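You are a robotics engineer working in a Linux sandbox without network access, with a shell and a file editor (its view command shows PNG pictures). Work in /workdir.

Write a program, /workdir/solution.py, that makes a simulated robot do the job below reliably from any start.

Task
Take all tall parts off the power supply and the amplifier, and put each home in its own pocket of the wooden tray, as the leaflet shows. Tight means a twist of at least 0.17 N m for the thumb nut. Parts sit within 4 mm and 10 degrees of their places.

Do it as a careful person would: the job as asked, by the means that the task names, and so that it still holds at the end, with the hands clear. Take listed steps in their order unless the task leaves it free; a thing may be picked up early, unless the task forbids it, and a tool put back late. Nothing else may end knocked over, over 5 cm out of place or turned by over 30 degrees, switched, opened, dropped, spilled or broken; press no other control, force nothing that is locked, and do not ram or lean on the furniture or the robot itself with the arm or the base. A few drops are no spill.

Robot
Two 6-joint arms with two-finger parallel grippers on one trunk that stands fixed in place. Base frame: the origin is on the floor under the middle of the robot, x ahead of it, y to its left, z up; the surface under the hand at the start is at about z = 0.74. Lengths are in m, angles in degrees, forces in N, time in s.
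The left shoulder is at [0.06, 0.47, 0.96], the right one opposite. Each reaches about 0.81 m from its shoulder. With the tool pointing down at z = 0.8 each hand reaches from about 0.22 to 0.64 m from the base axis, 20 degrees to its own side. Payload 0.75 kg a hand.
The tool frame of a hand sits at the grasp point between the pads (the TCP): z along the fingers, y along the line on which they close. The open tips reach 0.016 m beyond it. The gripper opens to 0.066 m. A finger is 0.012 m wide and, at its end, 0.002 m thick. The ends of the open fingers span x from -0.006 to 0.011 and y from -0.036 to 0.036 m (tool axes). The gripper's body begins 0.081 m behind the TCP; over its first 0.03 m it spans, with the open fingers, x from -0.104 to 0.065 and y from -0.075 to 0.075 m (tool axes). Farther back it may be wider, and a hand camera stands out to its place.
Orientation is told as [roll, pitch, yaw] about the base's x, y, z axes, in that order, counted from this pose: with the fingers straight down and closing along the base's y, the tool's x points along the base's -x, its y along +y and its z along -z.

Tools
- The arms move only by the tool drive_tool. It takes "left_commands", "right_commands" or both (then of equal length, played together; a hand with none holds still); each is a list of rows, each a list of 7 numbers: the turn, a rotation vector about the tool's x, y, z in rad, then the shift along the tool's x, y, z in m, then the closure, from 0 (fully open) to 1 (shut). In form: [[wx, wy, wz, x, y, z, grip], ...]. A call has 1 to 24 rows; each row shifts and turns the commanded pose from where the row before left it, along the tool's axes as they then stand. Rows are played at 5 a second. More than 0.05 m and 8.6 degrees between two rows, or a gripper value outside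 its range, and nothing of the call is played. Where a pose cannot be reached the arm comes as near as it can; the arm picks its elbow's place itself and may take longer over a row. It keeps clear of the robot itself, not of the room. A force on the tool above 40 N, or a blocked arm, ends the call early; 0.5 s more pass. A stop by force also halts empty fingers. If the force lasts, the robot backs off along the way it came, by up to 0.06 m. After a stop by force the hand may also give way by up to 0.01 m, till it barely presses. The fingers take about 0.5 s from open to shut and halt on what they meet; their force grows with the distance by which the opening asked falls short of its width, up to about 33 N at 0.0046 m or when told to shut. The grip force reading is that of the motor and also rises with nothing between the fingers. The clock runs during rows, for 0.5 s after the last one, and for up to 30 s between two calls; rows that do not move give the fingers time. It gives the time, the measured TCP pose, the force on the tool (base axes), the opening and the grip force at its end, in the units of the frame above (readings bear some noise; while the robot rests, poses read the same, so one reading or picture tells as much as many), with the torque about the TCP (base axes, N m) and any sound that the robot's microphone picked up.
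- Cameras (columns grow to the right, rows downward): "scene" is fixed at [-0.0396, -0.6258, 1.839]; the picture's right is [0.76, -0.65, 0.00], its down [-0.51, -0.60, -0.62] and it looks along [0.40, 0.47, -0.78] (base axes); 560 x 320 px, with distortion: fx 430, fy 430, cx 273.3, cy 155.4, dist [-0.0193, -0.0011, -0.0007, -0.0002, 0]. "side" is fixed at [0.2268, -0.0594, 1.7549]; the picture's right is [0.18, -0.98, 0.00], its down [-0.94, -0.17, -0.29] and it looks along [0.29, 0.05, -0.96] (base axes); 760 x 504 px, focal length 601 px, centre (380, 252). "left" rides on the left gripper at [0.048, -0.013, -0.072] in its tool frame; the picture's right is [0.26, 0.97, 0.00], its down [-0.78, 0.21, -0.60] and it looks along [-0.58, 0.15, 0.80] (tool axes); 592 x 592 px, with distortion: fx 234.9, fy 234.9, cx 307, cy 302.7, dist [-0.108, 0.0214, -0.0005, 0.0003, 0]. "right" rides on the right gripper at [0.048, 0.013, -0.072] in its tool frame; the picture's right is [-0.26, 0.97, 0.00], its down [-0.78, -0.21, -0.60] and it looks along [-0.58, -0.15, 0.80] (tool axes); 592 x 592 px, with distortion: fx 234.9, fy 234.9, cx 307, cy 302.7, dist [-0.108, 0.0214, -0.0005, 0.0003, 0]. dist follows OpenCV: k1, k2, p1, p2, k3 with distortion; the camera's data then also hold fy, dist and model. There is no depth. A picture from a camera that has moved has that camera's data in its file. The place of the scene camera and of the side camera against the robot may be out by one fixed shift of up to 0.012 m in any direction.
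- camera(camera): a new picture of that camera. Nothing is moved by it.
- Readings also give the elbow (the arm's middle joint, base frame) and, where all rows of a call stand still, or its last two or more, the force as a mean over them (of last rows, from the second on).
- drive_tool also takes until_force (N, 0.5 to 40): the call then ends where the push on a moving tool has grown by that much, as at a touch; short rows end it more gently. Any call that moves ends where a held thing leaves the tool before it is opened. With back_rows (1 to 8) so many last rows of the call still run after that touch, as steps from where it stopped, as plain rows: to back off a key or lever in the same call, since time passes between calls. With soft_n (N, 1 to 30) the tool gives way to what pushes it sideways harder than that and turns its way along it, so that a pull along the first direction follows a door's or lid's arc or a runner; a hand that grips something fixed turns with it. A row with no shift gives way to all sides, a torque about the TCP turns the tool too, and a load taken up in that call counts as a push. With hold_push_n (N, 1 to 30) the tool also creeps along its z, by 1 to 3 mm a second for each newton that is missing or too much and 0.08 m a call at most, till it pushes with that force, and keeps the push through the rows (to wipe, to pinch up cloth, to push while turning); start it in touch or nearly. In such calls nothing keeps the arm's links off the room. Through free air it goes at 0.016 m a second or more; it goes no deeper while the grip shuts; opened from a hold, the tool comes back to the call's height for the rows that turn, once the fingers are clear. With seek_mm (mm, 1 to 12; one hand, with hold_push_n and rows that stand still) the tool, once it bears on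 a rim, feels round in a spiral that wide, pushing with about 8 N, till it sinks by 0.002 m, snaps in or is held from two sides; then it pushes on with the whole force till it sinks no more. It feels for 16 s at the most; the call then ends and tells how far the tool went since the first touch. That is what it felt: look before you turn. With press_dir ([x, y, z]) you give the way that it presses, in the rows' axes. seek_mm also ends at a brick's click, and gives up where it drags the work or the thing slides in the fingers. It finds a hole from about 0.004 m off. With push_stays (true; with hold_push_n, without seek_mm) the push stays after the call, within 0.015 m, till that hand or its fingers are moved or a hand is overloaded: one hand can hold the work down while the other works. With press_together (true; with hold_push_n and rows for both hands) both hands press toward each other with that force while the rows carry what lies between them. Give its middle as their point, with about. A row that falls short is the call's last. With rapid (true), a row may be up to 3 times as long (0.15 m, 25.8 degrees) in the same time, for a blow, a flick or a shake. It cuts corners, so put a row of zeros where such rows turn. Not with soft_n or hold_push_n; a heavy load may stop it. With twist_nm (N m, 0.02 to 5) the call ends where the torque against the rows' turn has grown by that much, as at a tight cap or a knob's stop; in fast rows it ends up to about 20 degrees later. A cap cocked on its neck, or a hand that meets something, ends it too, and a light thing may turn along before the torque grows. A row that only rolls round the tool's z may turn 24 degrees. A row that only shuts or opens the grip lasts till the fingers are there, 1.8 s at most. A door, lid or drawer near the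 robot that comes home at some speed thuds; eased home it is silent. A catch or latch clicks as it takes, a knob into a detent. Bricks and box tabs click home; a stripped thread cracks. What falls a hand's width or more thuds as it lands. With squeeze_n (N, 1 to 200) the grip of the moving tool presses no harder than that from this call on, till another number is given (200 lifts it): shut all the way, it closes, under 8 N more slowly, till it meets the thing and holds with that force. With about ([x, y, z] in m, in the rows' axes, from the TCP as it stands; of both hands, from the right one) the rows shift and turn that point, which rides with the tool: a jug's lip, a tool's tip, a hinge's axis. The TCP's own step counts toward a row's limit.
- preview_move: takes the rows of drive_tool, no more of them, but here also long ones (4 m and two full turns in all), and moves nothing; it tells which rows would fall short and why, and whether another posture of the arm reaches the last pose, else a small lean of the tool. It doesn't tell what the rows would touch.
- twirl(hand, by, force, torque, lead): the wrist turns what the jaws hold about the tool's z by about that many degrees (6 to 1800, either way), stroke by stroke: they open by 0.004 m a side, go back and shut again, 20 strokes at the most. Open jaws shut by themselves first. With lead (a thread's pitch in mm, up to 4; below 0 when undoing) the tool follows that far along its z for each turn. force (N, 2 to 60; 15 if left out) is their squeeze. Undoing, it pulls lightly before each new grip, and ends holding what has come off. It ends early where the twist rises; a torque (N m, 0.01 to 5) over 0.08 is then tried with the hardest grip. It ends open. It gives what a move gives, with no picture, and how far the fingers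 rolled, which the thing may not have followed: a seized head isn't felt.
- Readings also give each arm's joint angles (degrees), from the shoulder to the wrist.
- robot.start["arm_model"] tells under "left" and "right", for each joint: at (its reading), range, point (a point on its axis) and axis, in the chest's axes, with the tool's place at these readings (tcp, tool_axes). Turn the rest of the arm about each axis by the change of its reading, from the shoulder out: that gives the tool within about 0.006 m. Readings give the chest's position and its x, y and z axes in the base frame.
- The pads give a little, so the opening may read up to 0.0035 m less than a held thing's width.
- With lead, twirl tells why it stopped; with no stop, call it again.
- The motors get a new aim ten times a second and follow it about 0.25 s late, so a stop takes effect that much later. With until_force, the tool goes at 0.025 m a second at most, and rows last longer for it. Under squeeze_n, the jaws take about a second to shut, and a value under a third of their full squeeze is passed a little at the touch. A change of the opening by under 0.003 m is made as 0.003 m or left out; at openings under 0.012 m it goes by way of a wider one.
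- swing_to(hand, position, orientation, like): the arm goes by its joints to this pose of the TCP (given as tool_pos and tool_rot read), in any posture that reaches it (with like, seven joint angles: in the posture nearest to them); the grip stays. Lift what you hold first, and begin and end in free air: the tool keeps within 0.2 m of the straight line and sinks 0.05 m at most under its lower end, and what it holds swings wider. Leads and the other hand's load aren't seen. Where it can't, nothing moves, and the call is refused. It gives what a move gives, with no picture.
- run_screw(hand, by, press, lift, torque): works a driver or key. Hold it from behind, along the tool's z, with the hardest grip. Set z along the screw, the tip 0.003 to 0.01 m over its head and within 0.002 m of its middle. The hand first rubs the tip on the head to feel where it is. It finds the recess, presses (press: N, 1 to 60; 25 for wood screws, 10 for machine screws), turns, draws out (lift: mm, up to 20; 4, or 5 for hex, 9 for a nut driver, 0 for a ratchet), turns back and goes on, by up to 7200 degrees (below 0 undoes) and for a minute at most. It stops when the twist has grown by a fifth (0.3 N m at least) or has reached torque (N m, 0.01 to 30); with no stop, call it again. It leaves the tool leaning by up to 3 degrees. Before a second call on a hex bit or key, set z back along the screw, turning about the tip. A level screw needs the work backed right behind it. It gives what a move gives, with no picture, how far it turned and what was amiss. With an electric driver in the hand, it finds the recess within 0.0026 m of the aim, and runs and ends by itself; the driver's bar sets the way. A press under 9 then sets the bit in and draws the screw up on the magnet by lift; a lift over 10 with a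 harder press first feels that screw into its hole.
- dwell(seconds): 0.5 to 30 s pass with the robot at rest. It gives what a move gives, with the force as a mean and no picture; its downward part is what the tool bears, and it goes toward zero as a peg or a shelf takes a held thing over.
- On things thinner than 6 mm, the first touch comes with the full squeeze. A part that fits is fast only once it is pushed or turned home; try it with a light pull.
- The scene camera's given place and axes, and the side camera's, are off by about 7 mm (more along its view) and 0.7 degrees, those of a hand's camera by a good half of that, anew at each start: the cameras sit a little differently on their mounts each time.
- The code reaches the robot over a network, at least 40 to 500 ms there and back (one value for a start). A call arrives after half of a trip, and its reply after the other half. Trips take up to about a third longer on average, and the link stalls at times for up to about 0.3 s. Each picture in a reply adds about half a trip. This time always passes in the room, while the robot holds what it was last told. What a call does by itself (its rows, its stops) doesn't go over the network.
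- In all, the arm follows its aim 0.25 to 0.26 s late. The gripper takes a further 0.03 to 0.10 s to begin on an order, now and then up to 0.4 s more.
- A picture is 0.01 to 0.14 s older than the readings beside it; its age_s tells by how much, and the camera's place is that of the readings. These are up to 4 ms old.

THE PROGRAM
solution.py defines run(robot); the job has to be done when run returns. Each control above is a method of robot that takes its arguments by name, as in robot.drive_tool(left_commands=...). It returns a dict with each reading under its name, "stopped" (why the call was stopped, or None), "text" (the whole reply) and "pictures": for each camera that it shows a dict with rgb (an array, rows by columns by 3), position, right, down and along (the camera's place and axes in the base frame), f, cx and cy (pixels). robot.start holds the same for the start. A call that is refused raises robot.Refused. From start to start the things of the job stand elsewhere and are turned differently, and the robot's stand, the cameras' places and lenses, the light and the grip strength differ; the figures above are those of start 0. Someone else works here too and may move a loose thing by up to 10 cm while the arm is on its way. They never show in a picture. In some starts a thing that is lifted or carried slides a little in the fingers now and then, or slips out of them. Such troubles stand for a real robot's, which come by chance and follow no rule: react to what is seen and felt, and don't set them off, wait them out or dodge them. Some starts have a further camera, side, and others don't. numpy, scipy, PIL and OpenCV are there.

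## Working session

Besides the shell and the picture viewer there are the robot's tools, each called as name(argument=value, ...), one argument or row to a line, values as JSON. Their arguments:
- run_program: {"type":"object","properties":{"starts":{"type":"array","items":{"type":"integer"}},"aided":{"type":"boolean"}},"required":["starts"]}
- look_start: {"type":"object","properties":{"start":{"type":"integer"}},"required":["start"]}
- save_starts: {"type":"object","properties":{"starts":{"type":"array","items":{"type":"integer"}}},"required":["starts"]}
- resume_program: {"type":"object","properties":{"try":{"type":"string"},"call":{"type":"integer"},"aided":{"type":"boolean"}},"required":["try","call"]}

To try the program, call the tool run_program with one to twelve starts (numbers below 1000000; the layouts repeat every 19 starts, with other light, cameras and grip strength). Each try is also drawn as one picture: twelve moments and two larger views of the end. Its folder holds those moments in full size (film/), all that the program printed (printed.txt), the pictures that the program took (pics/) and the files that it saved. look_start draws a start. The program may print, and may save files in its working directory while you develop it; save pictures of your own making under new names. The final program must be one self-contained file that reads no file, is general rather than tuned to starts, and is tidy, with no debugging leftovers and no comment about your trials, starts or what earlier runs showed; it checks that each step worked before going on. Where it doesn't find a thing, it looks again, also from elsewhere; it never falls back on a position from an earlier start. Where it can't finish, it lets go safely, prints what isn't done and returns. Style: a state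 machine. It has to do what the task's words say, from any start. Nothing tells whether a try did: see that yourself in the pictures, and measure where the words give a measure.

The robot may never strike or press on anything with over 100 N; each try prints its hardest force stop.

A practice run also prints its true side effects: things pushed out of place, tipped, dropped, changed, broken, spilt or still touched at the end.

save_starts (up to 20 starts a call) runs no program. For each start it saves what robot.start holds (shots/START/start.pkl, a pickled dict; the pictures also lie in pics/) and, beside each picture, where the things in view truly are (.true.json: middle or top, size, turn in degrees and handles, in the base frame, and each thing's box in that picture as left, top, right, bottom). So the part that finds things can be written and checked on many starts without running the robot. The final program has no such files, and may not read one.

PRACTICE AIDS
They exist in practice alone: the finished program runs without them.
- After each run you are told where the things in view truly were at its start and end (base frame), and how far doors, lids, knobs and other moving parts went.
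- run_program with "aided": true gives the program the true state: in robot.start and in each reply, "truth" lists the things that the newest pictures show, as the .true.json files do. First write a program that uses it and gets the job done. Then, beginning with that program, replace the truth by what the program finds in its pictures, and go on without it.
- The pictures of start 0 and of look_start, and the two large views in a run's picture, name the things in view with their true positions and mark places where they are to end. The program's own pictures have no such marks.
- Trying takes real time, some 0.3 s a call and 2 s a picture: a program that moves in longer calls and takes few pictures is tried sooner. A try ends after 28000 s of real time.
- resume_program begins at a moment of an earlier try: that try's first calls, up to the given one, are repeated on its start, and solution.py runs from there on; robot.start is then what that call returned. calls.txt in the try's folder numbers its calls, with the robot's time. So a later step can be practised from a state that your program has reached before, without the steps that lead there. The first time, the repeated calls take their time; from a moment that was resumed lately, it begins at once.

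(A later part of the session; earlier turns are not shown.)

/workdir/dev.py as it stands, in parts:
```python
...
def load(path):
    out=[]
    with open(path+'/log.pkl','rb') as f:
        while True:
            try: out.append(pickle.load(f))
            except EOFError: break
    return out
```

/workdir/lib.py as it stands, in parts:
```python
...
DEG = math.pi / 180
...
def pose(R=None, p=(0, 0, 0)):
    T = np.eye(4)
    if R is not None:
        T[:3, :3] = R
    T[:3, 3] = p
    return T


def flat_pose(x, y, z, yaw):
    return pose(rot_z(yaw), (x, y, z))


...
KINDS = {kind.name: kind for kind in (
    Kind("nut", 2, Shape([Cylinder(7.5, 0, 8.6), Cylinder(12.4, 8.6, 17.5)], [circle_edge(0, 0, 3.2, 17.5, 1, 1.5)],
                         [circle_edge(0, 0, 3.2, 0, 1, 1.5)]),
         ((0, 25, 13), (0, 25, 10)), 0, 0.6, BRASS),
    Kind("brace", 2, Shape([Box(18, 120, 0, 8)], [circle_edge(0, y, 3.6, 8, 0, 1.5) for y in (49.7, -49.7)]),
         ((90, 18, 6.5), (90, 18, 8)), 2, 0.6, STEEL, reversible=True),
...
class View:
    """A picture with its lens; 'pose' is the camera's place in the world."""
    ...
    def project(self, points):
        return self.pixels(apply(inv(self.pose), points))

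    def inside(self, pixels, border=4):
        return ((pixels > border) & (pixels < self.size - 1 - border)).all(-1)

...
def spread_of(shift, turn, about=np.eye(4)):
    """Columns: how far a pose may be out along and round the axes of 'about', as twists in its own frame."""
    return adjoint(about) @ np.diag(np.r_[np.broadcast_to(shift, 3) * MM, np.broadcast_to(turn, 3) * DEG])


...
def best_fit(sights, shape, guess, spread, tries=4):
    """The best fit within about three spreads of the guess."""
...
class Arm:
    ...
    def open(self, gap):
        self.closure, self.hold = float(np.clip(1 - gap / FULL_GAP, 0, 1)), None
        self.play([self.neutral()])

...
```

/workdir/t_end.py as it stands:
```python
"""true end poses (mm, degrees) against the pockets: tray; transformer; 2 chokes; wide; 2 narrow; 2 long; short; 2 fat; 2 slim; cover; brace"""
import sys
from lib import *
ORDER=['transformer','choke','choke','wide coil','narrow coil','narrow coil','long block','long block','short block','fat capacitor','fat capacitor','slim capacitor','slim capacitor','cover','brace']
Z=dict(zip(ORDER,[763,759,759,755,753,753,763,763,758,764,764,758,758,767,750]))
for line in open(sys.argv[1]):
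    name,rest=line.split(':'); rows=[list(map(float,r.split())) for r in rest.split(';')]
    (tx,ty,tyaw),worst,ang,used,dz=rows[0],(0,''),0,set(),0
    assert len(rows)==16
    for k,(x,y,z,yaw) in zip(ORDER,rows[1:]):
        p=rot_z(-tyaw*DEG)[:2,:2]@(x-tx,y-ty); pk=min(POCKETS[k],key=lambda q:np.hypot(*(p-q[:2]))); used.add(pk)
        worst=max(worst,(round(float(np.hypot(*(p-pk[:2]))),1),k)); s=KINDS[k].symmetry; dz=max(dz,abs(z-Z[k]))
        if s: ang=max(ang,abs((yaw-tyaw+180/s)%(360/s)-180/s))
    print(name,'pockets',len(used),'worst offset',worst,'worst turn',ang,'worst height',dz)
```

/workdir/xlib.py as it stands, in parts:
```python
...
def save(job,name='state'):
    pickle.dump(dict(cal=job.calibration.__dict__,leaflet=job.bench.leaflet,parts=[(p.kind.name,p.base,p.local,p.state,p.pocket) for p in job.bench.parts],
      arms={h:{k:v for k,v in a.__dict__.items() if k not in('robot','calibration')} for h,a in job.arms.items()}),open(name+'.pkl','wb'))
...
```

View /workdir/v/sheet.png

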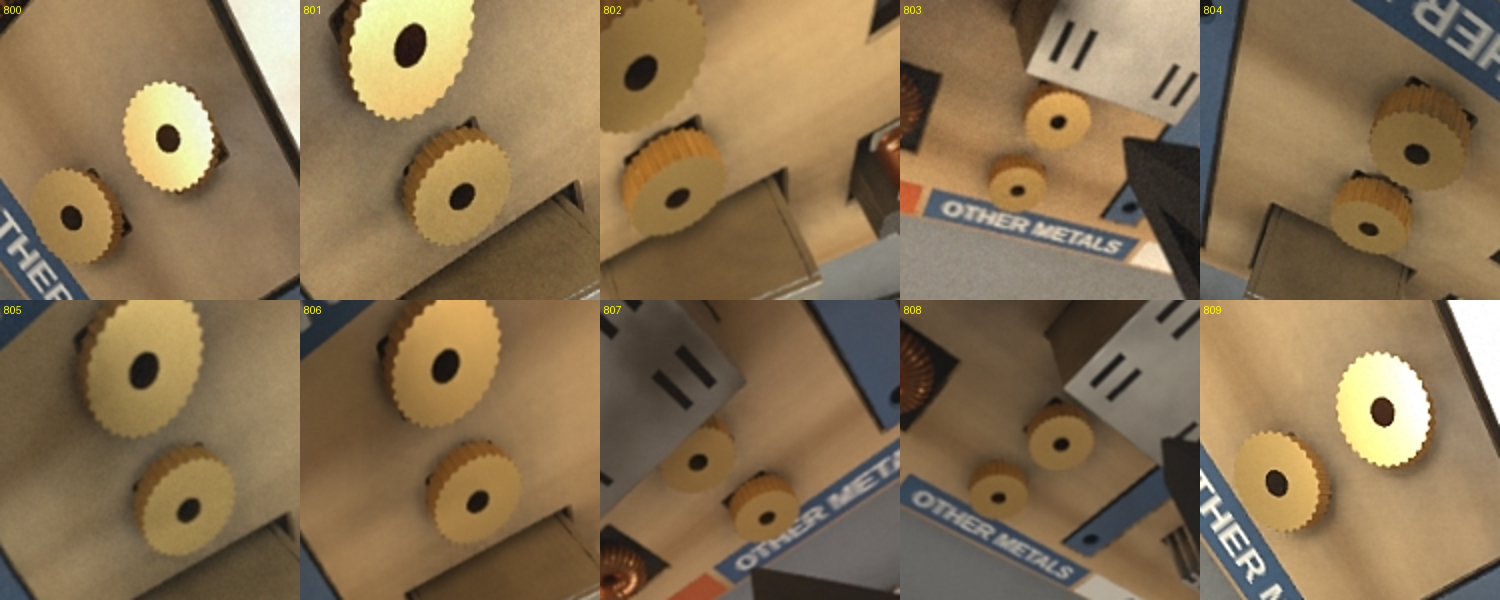

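run_program(
  starts=[810,811,812,813,814,815,816,817,818],
)

```text
start 810: the program ran to its end; ended at 1833 s after 866 calls; force stops 0; side effects: none; picture: runs/033_start810/film.png
truly, at the start (base frame, m): pocket tray middle [0.511, -0.011, 0.746], turned -82.0 degrees; main transformer middle [0.51, 0.383, 0.764], turned -90.0 degrees; little choke middle [0.578, 0.3, 0.76], turned -90.0 degrees; little choke middle [0.442, 0.3, 0.76], turned -90.0 degrees; wide ring coil middle [0.51, 0.3, 0.755], turned -90.0 degrees; narrow ring coil middle [0.442, -0.291, 0.753], turned -90.0 degrees; narrow ring coil middle [0.442, -0.399, 0.753], turned -90.0 degrees; long cooling block middle [0.566, -0.291, 0.764], turned -90.0 degrees; long cooling block middle [0.566, -0.399, 0.764], turned -90.0 degrees; short cooling block middle [0.465, -0.345, 0.759], turned -90.0 degrees; fat capacitor middle [0.58, -0.345, 0.765], turned -90.0 degrees; fat capacitor middle [0.526, -0.345, 0.765], turned -90.0 degrees; slim capacitor middle [0.499, -0.291, 0.759], turned -90.0 degrees; slim capacitor middle [0.499, -0.399, 0.759], turned -90.0 degrees; shield cover middle [0.636, 0.404, 0.766], turned 168.0 degrees; steel brace middle [0.51, 0.383, 0.793], turned -90.0 degrees
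truly, at the end (base frame, m): pocket tray middle [0.511, -0.011, 0.746], turned -82.0 degrees; main transformer middle [0.52, 0.178, 0.763], turned -82.0 degrees; little choke middle [0.527, 0.125, 0.759], turned -82.0 degrees; little choke middle [0.534, 0.078, 0.759], turned -82.0 degrees; wide ring coil middle [0.46, 0.169, 0.755], turned -111.0 degrees; narrow ring coil middle [0.472, 0.067, 0.753], turned 39.0 degrees; narrow ring coil middle [0.465, 0.117, 0.753], turned -71.0 degrees; long cooling block middle [0.531, -0.088, 0.763], turned -82.0 degrees; long cooling block middle [0.535, -0.128, 0.763], turned -82.0 degrees; short cooling block middle [0.495, -0.172, 0.758], turned -82.0 degrees; fat capacitor middle [0.576, -0.162, 0.764], turned -67.0 degrees; fat capacitor middle [0.538, -0.166, 0.764], turned -67.0 degrees; slim capacitor middle [0.568, -0.201, 0.758], turned -81.0 degrees; slim capacitor middle [0.526, -0.206, 0.758], turned -81.0 degrees; shield cover middle [0.552, 0.014, 0.767], turned 98.0 degrees; steel brace middle [0.525, -0.047, 0.75], turned 98.0 degrees
All parts are in their pockets.

start 811: the program ran to its end; ended at 1642 s after 864 calls; force stops 0; side effects: none; picture: runs/033_start811/film.png
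truly, at the start (base frame, m): pocket tray middle [0.516, -0.011, 0.746], turned -92.0 degrees; main transformer middle [0.51, 0.383, 0.764], turned -90.0 degrees; little choke middle [0.578, 0.3, 0.76], turned -90.0 degrees; little choke middle [0.442, 0.3, 0.76], turned -90.0 degrees; wide ring coil middle [0.51, 0.3, 0.755], turned -90.0 degrees; narrow ring coil middle [0.442, -0.291, 0.753], turned -90.0 degrees; narrow ring coil middle [0.442, -0.399, 0.753], turned -90.0 degrees; long cooling block middle [0.566, -0.291, 0.764], turned -90.0 degrees; long cooling block middle [0.566, -0.399, 0.764], turned -90.0 degrees; short cooling block middle [0.465, -0.345, 0.759], turned -90.0 degrees; fat capacitor middle [0.58, -0.345, 0.765], turned -90.0 degrees; fat capacitor middle [0.526, -0.345, 0.765], turned -90.0 degrees; slim capacitor middle [0.499, -0.291, 0.759], turned -90.0 degrees; slim capacitor middle [0.499, -0.399, 0.759], turned -90.0 degrees; shield cover middle [0.38, 0.259, 0.761], turned 178.0 degrees; steel brace middle [0.51, 0.383, 0.793], turned -90.0 degrees
truly, at the end (base frame, m): pocket tray middle [0.518, -0.012, 0.746], turned -92.0 degrees; main transformer middle [0.557, 0.173, 0.763], turned -92.0 degrees; little choke middle [0.557, 0.12, 0.759], turned -92.0 degrees; little choke middle [0.557, 0.07, 0.76], turned -92.0 degrees; wide ring coil middle [0.498, 0.176, 0.755], turned -106.0 degrees; narrow ring coil middle [0.497, 0.072, 0.753], turned -46.0 degrees; narrow ring coil middle [0.497, 0.122, 0.753], turned -18.0 degrees; long cooling block middle [0.524, -0.091, 0.763], turned -92.0 degrees; long cooling block middle [0.523, -0.128, 0.763], turned -92.0 degrees; short cooling block middle [0.473, -0.168, 0.758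], turned -92.0 degrees; fat capacitor middle [0.556, -0.171, 0.764], turned -77.0 degrees; fat capacitor middle [0.515, -0.17, 0.764], turned -77.0 degrees; slim capacitor middle [0.498, -0.207, 0.758], turned -76.0 degrees; slim capacitor middle [0.541, -0.208, 0.758], turned -76.0 degrees; shield cover middle [0.564, 0.006, 0.767], turned 88.0 degrees; steel brace middle [0.526, -0.05, 0.75], turned 88.0 degrees
All parts are in their pockets.

start 812: the program ran to its end; ended at 1829 s after 805 calls; force stops 0; side effects: none; picture: runs/033_start812/film.png
truly, at the start (base frame, m): pocket tray middle [0.479, -0.053, 0.746], turned -96.0 degrees; main transformer middle [0.46, 0.333, 0.764], turned -90.0 degrees; little choke middle [0.528, 0.25, 0.76], turned -90.0 degrees; little choke middle [0.392, 0.25, 0.76], turned -90.0 degrees; wide ring coil middle [0.46, 0.25, 0.755], turned -90.0 degrees; narrow ring coil middle [0.392, -0.341, 0.753], turned -90.0 degrees; narrow ring coil middle [0.392, -0.449, 0.753], turned -90.0 degrees; long cooling block middle [0.516, -0.341, 0.764], turned -90.0 degrees; long cooling block middle [0.516, -0.449, 0.764], turned -90.0 degrees; short cooling block middle [0.415, -0.395, 0.759], turned -90.0 degrees; fat capacitor middle [0.53, -0.395, 0.765], turned -90.0 degrees; fat capacitor middle [0.476, -0.395, 0.765], turned -90.0 degrees; slim capacitor middle [0.449, -0.341, 0.759], turned -90.0 degrees; slim capacitor middle [0.449, -0.449, 0.759], turned -90.0 degrees; shield cover middle [0.668, 0.174, 0.761], turned -89.0 degrees; steel brace middle [0.46, 0.333, 0.793], turned -90.0 degrees
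truly, at the end (base frame, m): pocket tray middle [0.48, -0.057, 0.746], turned -96.0 degrees; main transformer middle [0.534, 0.125, 0.763], turned -96.0 degrees; little choke middle [0.531, 0.069, 0.759], turned -96.0 degrees; little choke middle [0.523, 0.023, 0.759], turned -96.0 degrees; wide ring coil middle [0.472, 0.132, 0.755], turned -96.0 degrees; narrow ring coil middle [0.464, 0.028, 0.753], turned -6.0 degrees; narrow ring coil middle [0.469, 0.078, 0.753], turned 159.0 degrees; long cooling block middle [0.479, -0.138, 0.763], turned -95.0 degrees; long cooling block middle [0.476, -0.174, 0.763], turned -95.0 degrees; short cooling block middle [0.425, -0.209, 0.758], turned -95.0 degrees; fat capacitor middle [0.467, -0.215, 0.764], turned -66.0 degrees; fat capacitor middle [0.508, -0.22, 0.764], turned -81.0 degrees; slim capacitor middle [0.447, -0.251, 0.758], turned -81.0 degrees; slim capacitor middle [0.489, -0.255, 0.758], turned -66.0 degrees; shield cover middle [0.527, -0.042, 0.767], turned -95.0 degrees; steel brace middle [0.486, -0.095, 0.75], turned 84.0 degrees
All parts are in their pockets.

start 813: the program ran to its end; ended at 2487 s after 1084 calls; force stops 0; side effects: none; picture: runs/033_start813/film.png
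truly, at the start (base frame, m): pocket tray middle [0.476, -0.069, 0.746], turned 94.0 degrees; main transformer middle [0.51, 0.333, 0.764], turned -90.0 degrees; little choke middle [0.578, 0.25, 0.76], turned -90.0 degrees; little choke middle [0.442, 0.25, 0.76], turned -90.0 degrees; wide ring coil middle [0.51, 0.25, 0.755], turned -90.0 degrees; narrow ring coil middle [0.442, -0.341, 0.753], turned -90.0 degrees; narrow ring coil middle [0.442, -0.449, 0.753], turned -90.0 degrees; long cooling block middle [0.566, -0.341, 0.764], turned -90.0 degrees; long cooling block middle [0.566, -0.449, 0.764], turned -90.0 degrees; short cooling block middle [0.465, -0.395, 0.759], turned -90.0 degrees; fat capacitor middle [0.58, -0.395, 0.765], turned -90.0 degrees; fat capacitor middle [0.526, -0.395, 0.765], turned -90.0 degrees; slim capacitor middle [0.499, -0.341, 0.759], turned -90.0 degrees; slim capacitor middle [0.499, -0.449, 0.759], turned -90.0 degrees; shield cover middle [0.401, 0.386, 0.767], turned -16.0 degrees; steel brace middle [0.51, 0.333, 0.793], turned -90.0 degrees
truly, at the end (base frame, m): pocket tray middle [0.476, -0.069, 0.746], turned 94.0 degrees; main transformer middle [0.454, -0.257, 0.763], turned 94.0 degrees; little choke middle [0.446, -0.155, 0.759], turned 94.0 degrees; little choke middle [0.449, -0.202, 0.759], turned 95.0 degrees; wide ring coil middle [0.515, -0.252, 0.755], turned -146.0 degrees; narrow ring coil middle [0.51, -0.201, 0.753], turned -65.0 degrees; narrow ring coil middle [0.509, -0.151, 0.753], turned -56.0 degrees; long cooling block middle [0.458, 0.048, 0.763], turned -86.0 degrees; long cooling block middle [0.462, 0.011, 0.763], turned -86.0 degrees; short cooling block middle [0.505, 0.09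, 0.758], turned 94.0 degrees; fat capacitor middle [0.42, 0.086, 0.764], turned -71.0 degrees; fat capacitor middle [0.46, 0.087, 0.764], turned 19.0 degrees; slim capacitor middle [0.474, 0.129, 0.758], turned -26.0 degrees; slim capacitor middle [0.429, 0.125, 0.758], turned -26.0 degrees; shield cover middle [0.434, -0.091, 0.767], turned 95.0 degrees; steel brace middle [0.466, -0.032, 0.75], turned 94.0 degrees
carry: stopped in row 7 (left hand): the held thing left the tool; the commanded pose is now the measured one
All parts are in their pockets.

start 814: the program ran to its end; ended at 1382 s after 733 calls; force stops 0; side effects: none; picture: runs/033_start814/film.png
truly, at the start (base frame, m): pocket tray middle [0.489, 0.006, 0.746], turned -84.0 degrees; main transformer middle [0.51, 0.383, 0.764], turned -90.0 degrees; little choke middle [0.578, 0.3, 0.76], turned -90.0 degrees; little choke middle [0.442, 0.3, 0.76], turned -90.0 degrees; wide ring coil middle [0.51, 0.3, 0.755], turned -90.0 degrees; narrow ring coil middle [0.442, -0.291, 0.753], turned -90.0 degrees; narrow ring coil middle [0.442, -0.399, 0.753], turned -90.0 degrees; long cooling block middle [0.566, -0.291, 0.764], turned -90.0 degrees; long cooling block middle [0.566, -0.399, 0.764], turned -90.0 degrees; short cooling block middle [0.465, -0.345, 0.759], turned -90.0 degrees; fat capacitor middle [0.58, -0.345, 0.765], turned -90.0 degrees; fat capacitor middle [0.526, -0.345, 0.765], turned -90.0 degrees; slim capacitor middle [0.499, -0.291, 0.759], turned -90.0 degrees; slim capacitor middle [0.499, -0.399, 0.759], turned -90.0 degrees; shield cover middle [0.38, 0.349, 0.766], turned 23.0 degrees; steel brace middle [0.51, 0.383, 0.793], turned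 -90.0 degrees
truly, at the end (base frame, m): pocket tray middle [0.49, 0.007, 0.746], turned -84.0 degrees; main transformer middle [0.507, 0.197, 0.763], turned -84.0 degrees; little choke middle [0.513, 0.142, 0.759], turned -85.0 degrees; little choke middle [0.519, 0.096, 0.759], turned -84.0 degrees; wide ring coil middle [0.446, 0.191, 0.755], turned -113.0 degrees; narrow ring coil middle [0.455, 0.087, 0.753], turned 36.0 degrees; narrow ring coil middle [0.452, 0.138, 0.753], turned -39.0 degrees; long cooling block middle [0.507, -0.072, 0.763], turned -84.0 degrees; long cooling block middle [0.51, -0.11, 0.763], turned -84.0 degrees; short cooling block middle [0.466, -0.153, 0.758], turned -84.0 degrees; fat capacitor middle [0.55, -0.147, 0.764], turned -69.0 degrees; fat capacitor middle [0.51, -0.148, 0.764], turned -70.0 degrees; slim capacitor middle [0.54, -0.184, 0.758], turned -69.0 degrees; slim capacitor middle [0.494, -0.191, 0.758], turned -69.0 degrees; shield cover middle [0.532, 0.031, 0.767], turned 95.0 degrees; steel brace middle [0.503, -0.031, 0.75], turned 96.0 degrees
All parts are in their pockets.

start 815: the program ran to its end; ended at 2247 s after 1082 calls; force stops 0; side effects: none; picture: runs/033_start815/film.png
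truly, at the start (base frame, m): pocket tray middle [0.52, 0.008, 0.746], turned 90.0 degrees; main transformer middle [0.51, 0.383, 0.764], turned -90.0 degrees; little choke middle [0.578, 0.3, 0.76], turned -90.0 degrees; little choke middle [0.442, 0.3, 0.76], turned -90.0 degrees; wide ring coil middle [0.51, 0.3, 0.755], turned -90.0 degrees; narrow ring coil middle [0.442, -0.291, 0.753], turned -90.0 degrees; narrow ring coil middle [0.442, -0.399, 0.753], turned -90.0 degrees; long cooling block middle [0.566, -0.291, 0.764], turned -90.0 degrees; long cooling block middle [0.566, -0.399, 0.764], turned -90.0 degrees; short cooling block middle [0.465, -0.345, 0.759], turned -90.0 degrees; fat capacitor middle [0.58, -0.345, 0.765], turned -90.0 degrees; fat capacitor middle [0.526, -0.345, 0.765], turned -90.0 degrees; slim capacitor middle [0.499, -0.291, 0.759], turned -90.0 degrees; slim capacitor middle [0.499, -0.399, 0.759], turned -90.0 degrees; shield cover middle [0.476, 0.522, 0.761], turned -64.0 degrees; steel brace middle [0.51, 0.383, 0.793], turned -90.0 degrees
truly, at the end (base frame, m): pocket tray middle [0.52, 0.007, 0.746], turned 90.0 degrees; main transformer middle [0.483, -0.18, 0.763], turned 90.0 degrees; little choke middle [0.484, -0.124, 0.759], turned 90.0 degrees; little choke middle [0.485, -0.076, 0.759], turned 90.0 degrees; wide ring coil middle [0.543, -0.18, 0.755], turned -154.0 degrees; narrow ring coil middle [0.546, -0.077, 0.753], turned -103.0 degrees; narrow ring coil middle [0.545, -0.125, 0.753], turned -78.0 degrees; long cooling block middle [0.511, 0.088, 0.763], turned 90.0 degrees; long cooling block middle [0.511, 0.126, 0.763], turned 89.0 degrees; short cooling block middle [0.561, 0.164, 0.758],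 turned 90.0 degrees; fat capacitor middle [0.476, 0.165, 0.764], turned -15.0 degrees; fat capacitor middle [0.515, 0.167, 0.764], turned -13.0 degrees; slim capacitor middle [0.49, 0.203, 0.758], turned -105.0 degrees; slim capacitor middle [0.533, 0.203, 0.758], turned -103.0 degrees; shield cover middle [0.476, -0.014, 0.767], turned 90.0 degrees; steel brace middle [0.511, 0.046, 0.75], turned -90.0 degrees
pull: stopped in row 5 (left hand): the held thing left the tool; the commanded pose is now the measured one
carry: stopped in row 22 (left hand): the held thing left the tool; the commanded pose is now the measured one
pull: stopped in row 5 (left hand): the held thing left the tool; the commanded pose is now the measured one
All parts are in their pockets.

start 816: the program ran to its end; ended at 2326 s after 1054 calls; force stops 0; side effects: none; picture: runs/033_start816/film.png
truly, at the start (base frame, m): pocket tray middle [0.441, -0.016, 0.746], turned 88.0 degrees; main transformer middle [0.46, 0.383, 0.764], turned -90.0 degrees; little choke middle [0.528, 0.3, 0.76], turned -90.0 degrees; little choke middle [0.392, 0.3, 0.76], turned -90.0 degrees; wide ring coil middle [0.46, 0.3, 0.755], turned -90.0 degrees; narrow ring coil middle [0.392, -0.291, 0.753], turned -90.0 degrees; narrow ring coil middle [0.392, -0.399, 0.753], turned -90.0 degrees; long cooling block middle [0.516, -0.291, 0.764], turned -90.0 degrees; long cooling block middle [0.516, -0.399, 0.764], turned -90.0 degrees; short cooling block middle [0.415, -0.345, 0.759], turned -90.0 degrees; fat capacitor middle [0.53, -0.345, 0.765], turned -90.0 degrees; fat capacitor middle [0.476, -0.345, 0.765], turned -90.0 degrees; slim capacitor middle [0.449, -0.291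, 0.759], turned -90.0 degrees; slim capacitor middle [0.449, -0.399, 0.759], turned -90.0 degrees; shield cover middle [0.672, 0.325, 0.761], turned -140.0 degrees; steel brace middle [0.46, 0.383, 0.793], turned -90.0 degrees
truly, at the end (base frame, m): pocket tray middle [0.443, -0.015, 0.746], turned 88.0 degrees; main transformer middle [0.4, -0.198, 0.763], turned 88.0 degrees; little choke middle [0.405, -0.097, 0.759], turned 88.0 degrees; little choke middle [0.403, -0.145, 0.759], turned 89.0 degrees; wide ring coil middle [0.463, -0.201, 0.755], turned -137.0 degrees; narrow ring coil middle [0.467, -0.099, 0.753], turned -77.0 degrees; narrow ring coil middle [0.464, -0.148, 0.753], turned -65.0 degrees; long cooling block middle [0.44, 0.065, 0.763], turned -93.0 degrees; long cooling block middle [0.44, 0.103, 0.763], turned 87.0 degrees; short cooling block middle [0.489, 0.142, 0.758], turned 88.0 degrees; fat capacitor middle [0.406, 0.145, 0.764], turned -92.0 degrees; fat capacitor middle [0.447, 0.144, 0.764], turned -32.0 degrees; slim capacitor middle [0.419, 0.183, 0.758], turned -32.0 degrees; slim capacitor middle [0.466, 0.18, 0.758], turned -17.0 degrees; shield cover middle [0.399, -0.034, 0.767], turned 88.0 degrees; steel brace middle [0.437, 0.023, 0.75], turned -92.0 degrees
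carry: stopped in row 7 (left hand): the held thing left the tool; the commanded pose is now the measured one
carry: stopped in row 6 (left hand): the held thing left the tool; the commanded pose is now the measured one
carry: stopped in row 7 (left hand): the held thing left the tool; the commanded pose is now the measured one
All parts are in their pockets.

start 817: the program ran to its end; ended at 1618 s after 791 calls; force stops 0; side effects: none; picture: runs/033_start817/film.png
truly, at the start (base frame, m): pocket tray middle [0.513, -0.007, 0.746], turned -88.0 degrees; main transformer middle [0.51, 0.383, 0.764], turned -90.0 degrees; little choke middle [0.578, 0.3, 0.76], turned -90.0 degrees; little choke middle [0.442, 0.3, 0.76], turned -90.0 degrees; wide ring coil middle [0.51, 0.3, 0.755], turned -90.0 degrees; narrow ring coil middle [0.442, -0.291, 0.753], turned -90.0 degrees; narrow ring coil middle [0.442, -0.399, 0.753], turned -90.0 degrees; long cooling block middle [0.566, -0.291, 0.764], turned -90.0 degrees; long cooling block middle [0.566, -0.399, 0.764], turned -90.0 degrees; short cooling block middle [0.465, -0.345, 0.759], turned -90.0 degrees; fat capacitor middle [0.58, -0.345, 0.765], turned -90.0 degrees; fat capacitor middle [0.526, -0.345, 0.765], turned -90.0 degrees; slim capacitor middle [0.499, -0.291, 0.759], turned -90.0 degrees; slim capacitor middle [0.499, -0.399, 0.759], turned -90.0 degrees; shield cover middle [0.673, 0.28, 0.761], turned 110.0 degrees; steel brace middle [0.51, 0.383, 0.793], turned -90.0 degrees
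truly, at the end (base frame, m): pocket tray middle [0.512, -0.006, 0.746], turned -87.0 degrees; main transformer middle [0.54, 0.181, 0.763], turned -87.0 degrees; little choke middle [0.543, 0.126, 0.759], turned -87.0 degrees; little choke middle [0.543, 0.079, 0.759], turned -87.0 degrees; wide ring coil middle [0.477, 0.178, 0.755], turned -101.0 degrees; narrow ring coil middle [0.481, 0.076, 0.753], turned -42.0 degrees; narrow ring coil middle [0.48, 0.125, 0.753], turned -28.0 degrees; long cooling block middle [0.522, -0.084, 0.763], turned -87.0 degrees; long cooling block middle [0.525, -0.124, 0.763], turned -87.0 degrees; short cooling block middle [0.481, -0.166, 0.758], turned -88.0 degrees; fat capacitor middle [0.564, -0.162, 0.764], turned -72.0 degrees; fat capacitor middle [0.523, -0.164, 0.764], turned -72.0 degrees; slim capacitor middle [0.551, -0.201, 0.758], turned -72.0 degrees; slim capacitor middle [0.506, -0.203, 0.758], turned -73.0 degrees; shield cover middle [0.556, 0.015, 0.767], turned 93.0 degrees; steel brace middle [0.52, -0.045, 0.75], turned 93.0 degrees
All parts are in their pockets.

start 818: the program ran to its end; ended at 1849 s after 790 calls; force stops 0; side effects: none; picture: runs/033_start818/film.png
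truly, at the start (base frame, m): pocket tray middle [0.484, -0.019, 0.746], turned -85.0 degrees; main transformer middle [0.51, 0.383, 0.764], turned -90.0 degrees; little choke middle [0.578, 0.3, 0.76], turned -90.0 degrees; little choke middle [0.442, 0.3, 0.76], turned -90.0 degrees; wide ring coil middle [0.51, 0.3, 0.755], turned -90.0 degrees; narrow ring coil middle [0.442, -0.291, 0.753], turned -90.0 degrees; narrow ring coil middle [0.442, -0.399, 0.753], turned -90.0 degrees; long cooling block middle [0.566, -0.291, 0.764], turned -90.0 degrees; long cooling block middle [0.566, -0.399, 0.764], turned -90.0 degrees; short cooling block middle [0.465, -0.345, 0.759], turned -90.0 degrees; fat capacitor middle [0.58, -0.345, 0.765], turned -90.0 degrees; fat capacitor middle [0.526, -0.345, 0.765], turned -90.0 degrees; slim capacitor middle [0.499, -0.291, 0.759], turned -90.0 degrees; slim capacitor middle [0.499, -0.399, 0.759], turned -90.0 degrees; shield cover middle [0.573, 0.506, 0.761], turned 76.0 degrees; steel brace middle [0.51, 0.383, 0.793], turned -90.0 degrees
truly, at the end (base frame, m): pocket tray middle [0.484, -0.02, 0.746], turned -85.0 degrees; main transformer middle [0.502, 0.169, 0.763], turned -85.0 degrees; little choke middle [0.506, 0.115, 0.759], turned -84.0 degrees; little choke middle [0.512, 0.068, 0.759], turned -85.0 degrees; wide ring coil middle [0.442, 0.163, 0.755], turned -114.0 degrees; narrow ring coil middle [0.449, 0.062, 0.753], turned -97.0 degrees; narrow ring coil middle [0.445, 0.111, 0.753], turned 36.0 degrees; long cooling block middle [0.499, -0.097, 0.763], turned -84.0 degrees; long cooling block middle [0.504, -0.136, 0.763], turned -84.0 degrees; short cooling block middle [0.459, -0.18, 0.758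], turned -84.0 degrees; fat capacitor middle [0.542, -0.174, 0.764], turned -69.0 degrees; fat capacitor middle [0.5, -0.176, 0.764], turned -70.0 degrees; slim capacitor middle [0.532, -0.212, 0.758], turned -69.0 degrees; slim capacitor middle [0.487, -0.216, 0.758], turned -70.0 degrees; shield cover middle [0.527, 0.003, 0.767], turned 95.0 degrees; steel brace middle [0.497, -0.057, 0.75], turned 96.0 degrees
pull: stopped in row 6 (left hand): the held thing left the tool; the commanded pose is now the measured one
carry: stopped in row 6 (right hand): the held thing left the tool; the commanded pose is now the measured one
All parts are in their pockets.
```

```bash
cd /workdir && cat > end033.txt <<'EOF'
810:511 -11 -82;520 178 763 -82;527 125 759 -82;534 78 759 -82;460 169 755 -111;472 67 753 39;465 117 753 -71;531 -88 763 -82;535 -128 763 -82;495 -172 758 -82;576 -162 764 -67;538 -166 764 -67;568 -201 758 -81;526 -206 758 -81;552 14 767 98;525 -47 750 98
811:518 -12 -92;557 173 763 -92;557 120 759 -92;557 70 760 -92;498 176 755 -106;497 72 753 -46;497 122 753 -18;524 -91 763 -92;523 -128 763 -92;473 -168 758 -92;556 -171 764 -77;515 -170 764 -77;498 -207 758 -76;541 -208 758 -76;564 6 767 88;526 -50 750 88
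812:480 -57 -96;534 125 763 -96;531 69 759 -96;523 23 759 -96;472 132 755 -96;464 28 753 -6;469 78 753 159;479 -138 763 -95;476 -174 763 -95;425 -209 758 -95;467 -215 764 -66;508 -220 764 -81;447 -251 758 -81;489 -255 758 -66;527 -42 767 -95;486 -95 750 84
813:476 -69 94;454 -257 763 94;446 -155 759 94;449 -202 759 95;515 -252 755 -146;510 -201 753 -65;509 -151 753 -56;458 48 763 -86;462 11 763 -86;505 90 758 94;420 86 764 -71;460 87 764 19;474 129 758 -26;429 125 758 -26;434 -91 767 95;466 -32 750 94
814:490 7 -84;507 197 763 -84;513 142 759 -85;519 96 759 -84;446 191 755 -113;455 87 753 36;452 138 753 -39;507 -72 763 -84;510 -110 763 -84;466 -153 758 -84;550 -147 764 -69;510 -148 764 -70;540 -184 758 -69;494 -191 758 -69;532 31 767 95;503 -31 750 96
815:520 7 90;483 -180 763 90;484 -124 759 90;485 -76 759 90;543 -180 755 -154;546 -77 753 -103;545 -125 753 -78;511 88 763 90;511 126 763 89;561 164 758 90;476 165 764 -15;515 167 764 -13;490 203 758 -105;533 203 758 -103;476 -14 767 90;511 46 750 -90
816:443 -15 88;400 -198 763 88;405 -97 759 88;403 -145 759 89;463 -201 755 -137;467 -99 753 -77;464 -148 753 -65;440 65 763 -93;440 103 763 87;489 142 758 88;406 145 764 -92;447 144 764 -32;419 183 758 -32;466 180 758 -17;399 -34 767 88;437 23 750 -92
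817:512 -6 -87;540 181 763 -87;543 126 759 -87;543 79 759 -87;477 178 755 -101;481 76 753 -42;480 125 753 -28;522 -84 763 -87;525 -124 763 -87;481 -166 758 -88;564 -162 764 -72;523 -164 764 -72;551 -201 758 -72;506 -203 758 -73;556 15 767 93;520 -45 750 93
818:484 -20 -85;502 169 763 -85;506 115 759 -84;512 68 759 -85;442 163 755 -114;449 62 753 -97;445 111 753 36;499 -97 763 -84;504 -136 763 -84;459 -180 758 -84;542 -174 764 -69;500 -176 764 -70;532 -212 758 -69;487 -216 758 -70;527 3 767 95;497 -57 750 96
EOF
python3 t_end.py end033.txt; python3 t_end2.py end033.txt | head -9; python3 t_sheet.py 033 end033.txt; cmp solution.py runs/033_start818/solution.py && echo "final = tested"
python3 - <<'EOF'
import glob,json,os
from lib import *
from PIL import Image
k=KINDS['choke']; fs=sorted(glob.glob('runs/033_start811/pics/*.json'),key=lambda f:int(os.path.basename(f).split('_')[0]))[-14:]
tiles=[]
for f in fs:
    d=json.load(open(f)); d['rgb']=np.array(Image.open(f[:-4]+'png').convert('RGB')); d.setdefault('f',d.get('fx')); v=View(d); v.fingers=[]
    p=np.array([.557,.070,.76]); px=v.project(p)
    if not v.inside(px,60) or np.linalg.norm(v.pose[:3,3]-p)>.25: continue
    seen=lambda y:best_fit([(v,[])],k.shape,flat_pose(.557,y,.7465,-92*DEG),spread_of(6,5),12)
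    a,b=seen(.070),seen(.120)
    print(os.path.basename(f),'support %.2f %.2f'%(a.support,b.support),'tilt against the other choke %.1f'%(math.acos(min(1,a.pose[:3,2]@b.pose[:3,2]))/DEG))
    x,y=np.clip(px,90,502).astype(int); tiles.append(np.array(Image.fromarray(d['rgb'][y-90:y+90,x-90:x+90]).resize((360,360),Image.BICUBIC)))
Image.fromarray(np.hstack(tiles[:4])).save('v/choke811.png')
EOF
```

```text
810 pockets 15 worst offset (2.3, 'fat capacitor') worst turn 0 worst height 0
811 pockets 15 worst offset (3.0, 'transformer') worst turn 0 worst height 1.0
812 pockets 15 worst offset (2.7, 'brace') worst turn 1.0 worst height 0
813 pockets 15 worst offset (3.4, 'slim capacitor') worst turn 1.0 worst height 0
814 pockets 15 worst offset (3.1, 'narrow coil') worst turn 1.0 worst height 0
815 pockets 15 worst offset (3.4, 'wide coil') worst turn 1.0 worst height 0
816 pockets 15 worst offset (2.2, 'slim capacitor') worst turn 1.0 worst height 0
817 pockets 15 worst offset (2.9, 'choke') worst turn 1.0 worst height 0
818 pockets 15 worst offset (2.3, 'narrow coil') worst turn 1.0 worst height 0
810 da 0.2 wide [0.6 1.5] worst 1.8 narrow coil
811 da 0.2 wide [-0.8  0.4] worst 2.9 narrow coil
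812 da 0.1 wide [-1.1 -1.6] worst 2.2 brace
813 da 0.3 wide [0.6 0.6] worst 2.8 narrow coil
814 da -0.4 wide [-1.  -0.1] worst 2.7 slim capacitor
815 da 0.0 wide [-1.   2.8] worst 3.0 wide coil
816 da -0.2 wide [ 0.9 -0.3] worst 2.3 slim capacitor
817 da -0.4 wide [ 0.1 -0.3] worst 2.6 long block
818 da 0.2 wide [0.4 1. ] worst 1.8 cover
final = tested
895_left.json support 0.54 0.61 tilt against the other choke 4.1
900_left.json support 0.53 0.64 tilt against the other choke 2.0
902_left.json support 0.61 0.55 tilt against the other choke 2.6
904_left.json support 0.50 0.53 tilt against the other choke 10.1
906_left.json support 0.57 0.50 tilt against the other choke 4.2
915_right.json support 0.50 0.36 tilt against the other choke 5.8
```

View /workdir/v/sheet.png

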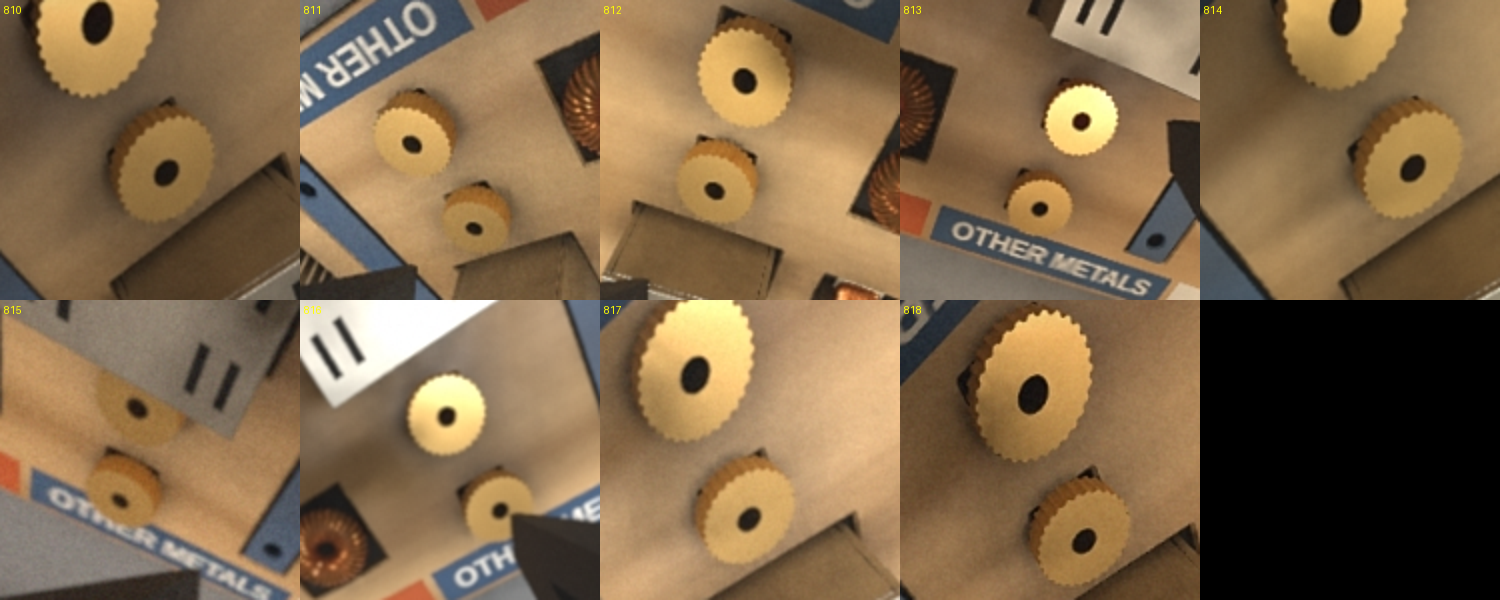

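View /workdir/v/choke811.png

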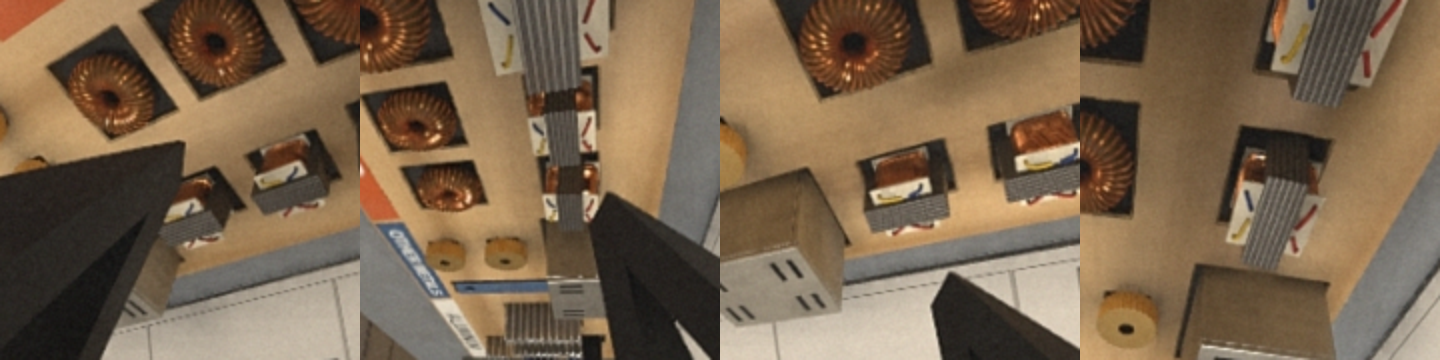

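```bash
cd /workdir && cmp solution.py lib032.py && echo identical && python3 -c "import ast;ast.parse(open('solution.py').read());print('parses')" && wc -l solution.py && grep -nE "open\(|pickle|truth|imwrite|np\.load|np\.save" solution.py | head
```

```text
identical
parses
2438 solution.py
1264:    def open(self, gap):
1963:                arm.open(FULL_GAP)
2001:                arm.open(FULL_GAP)
2195:            arm.open(FULL_GAP)
2210:        arm.open(self.leg.width + self.leg.stance.wider + 2 * self.leg.stance.play + MM)
2263:            arm.open(self.leg.width + 2 * PLAY + 2 * MM)
2342:        arm.open(gap)
2346:            arm.open(arm.gap - 3 * MM)
2348:            arm.open(gap)
2362:        arm.open(FULL_GAP)
```

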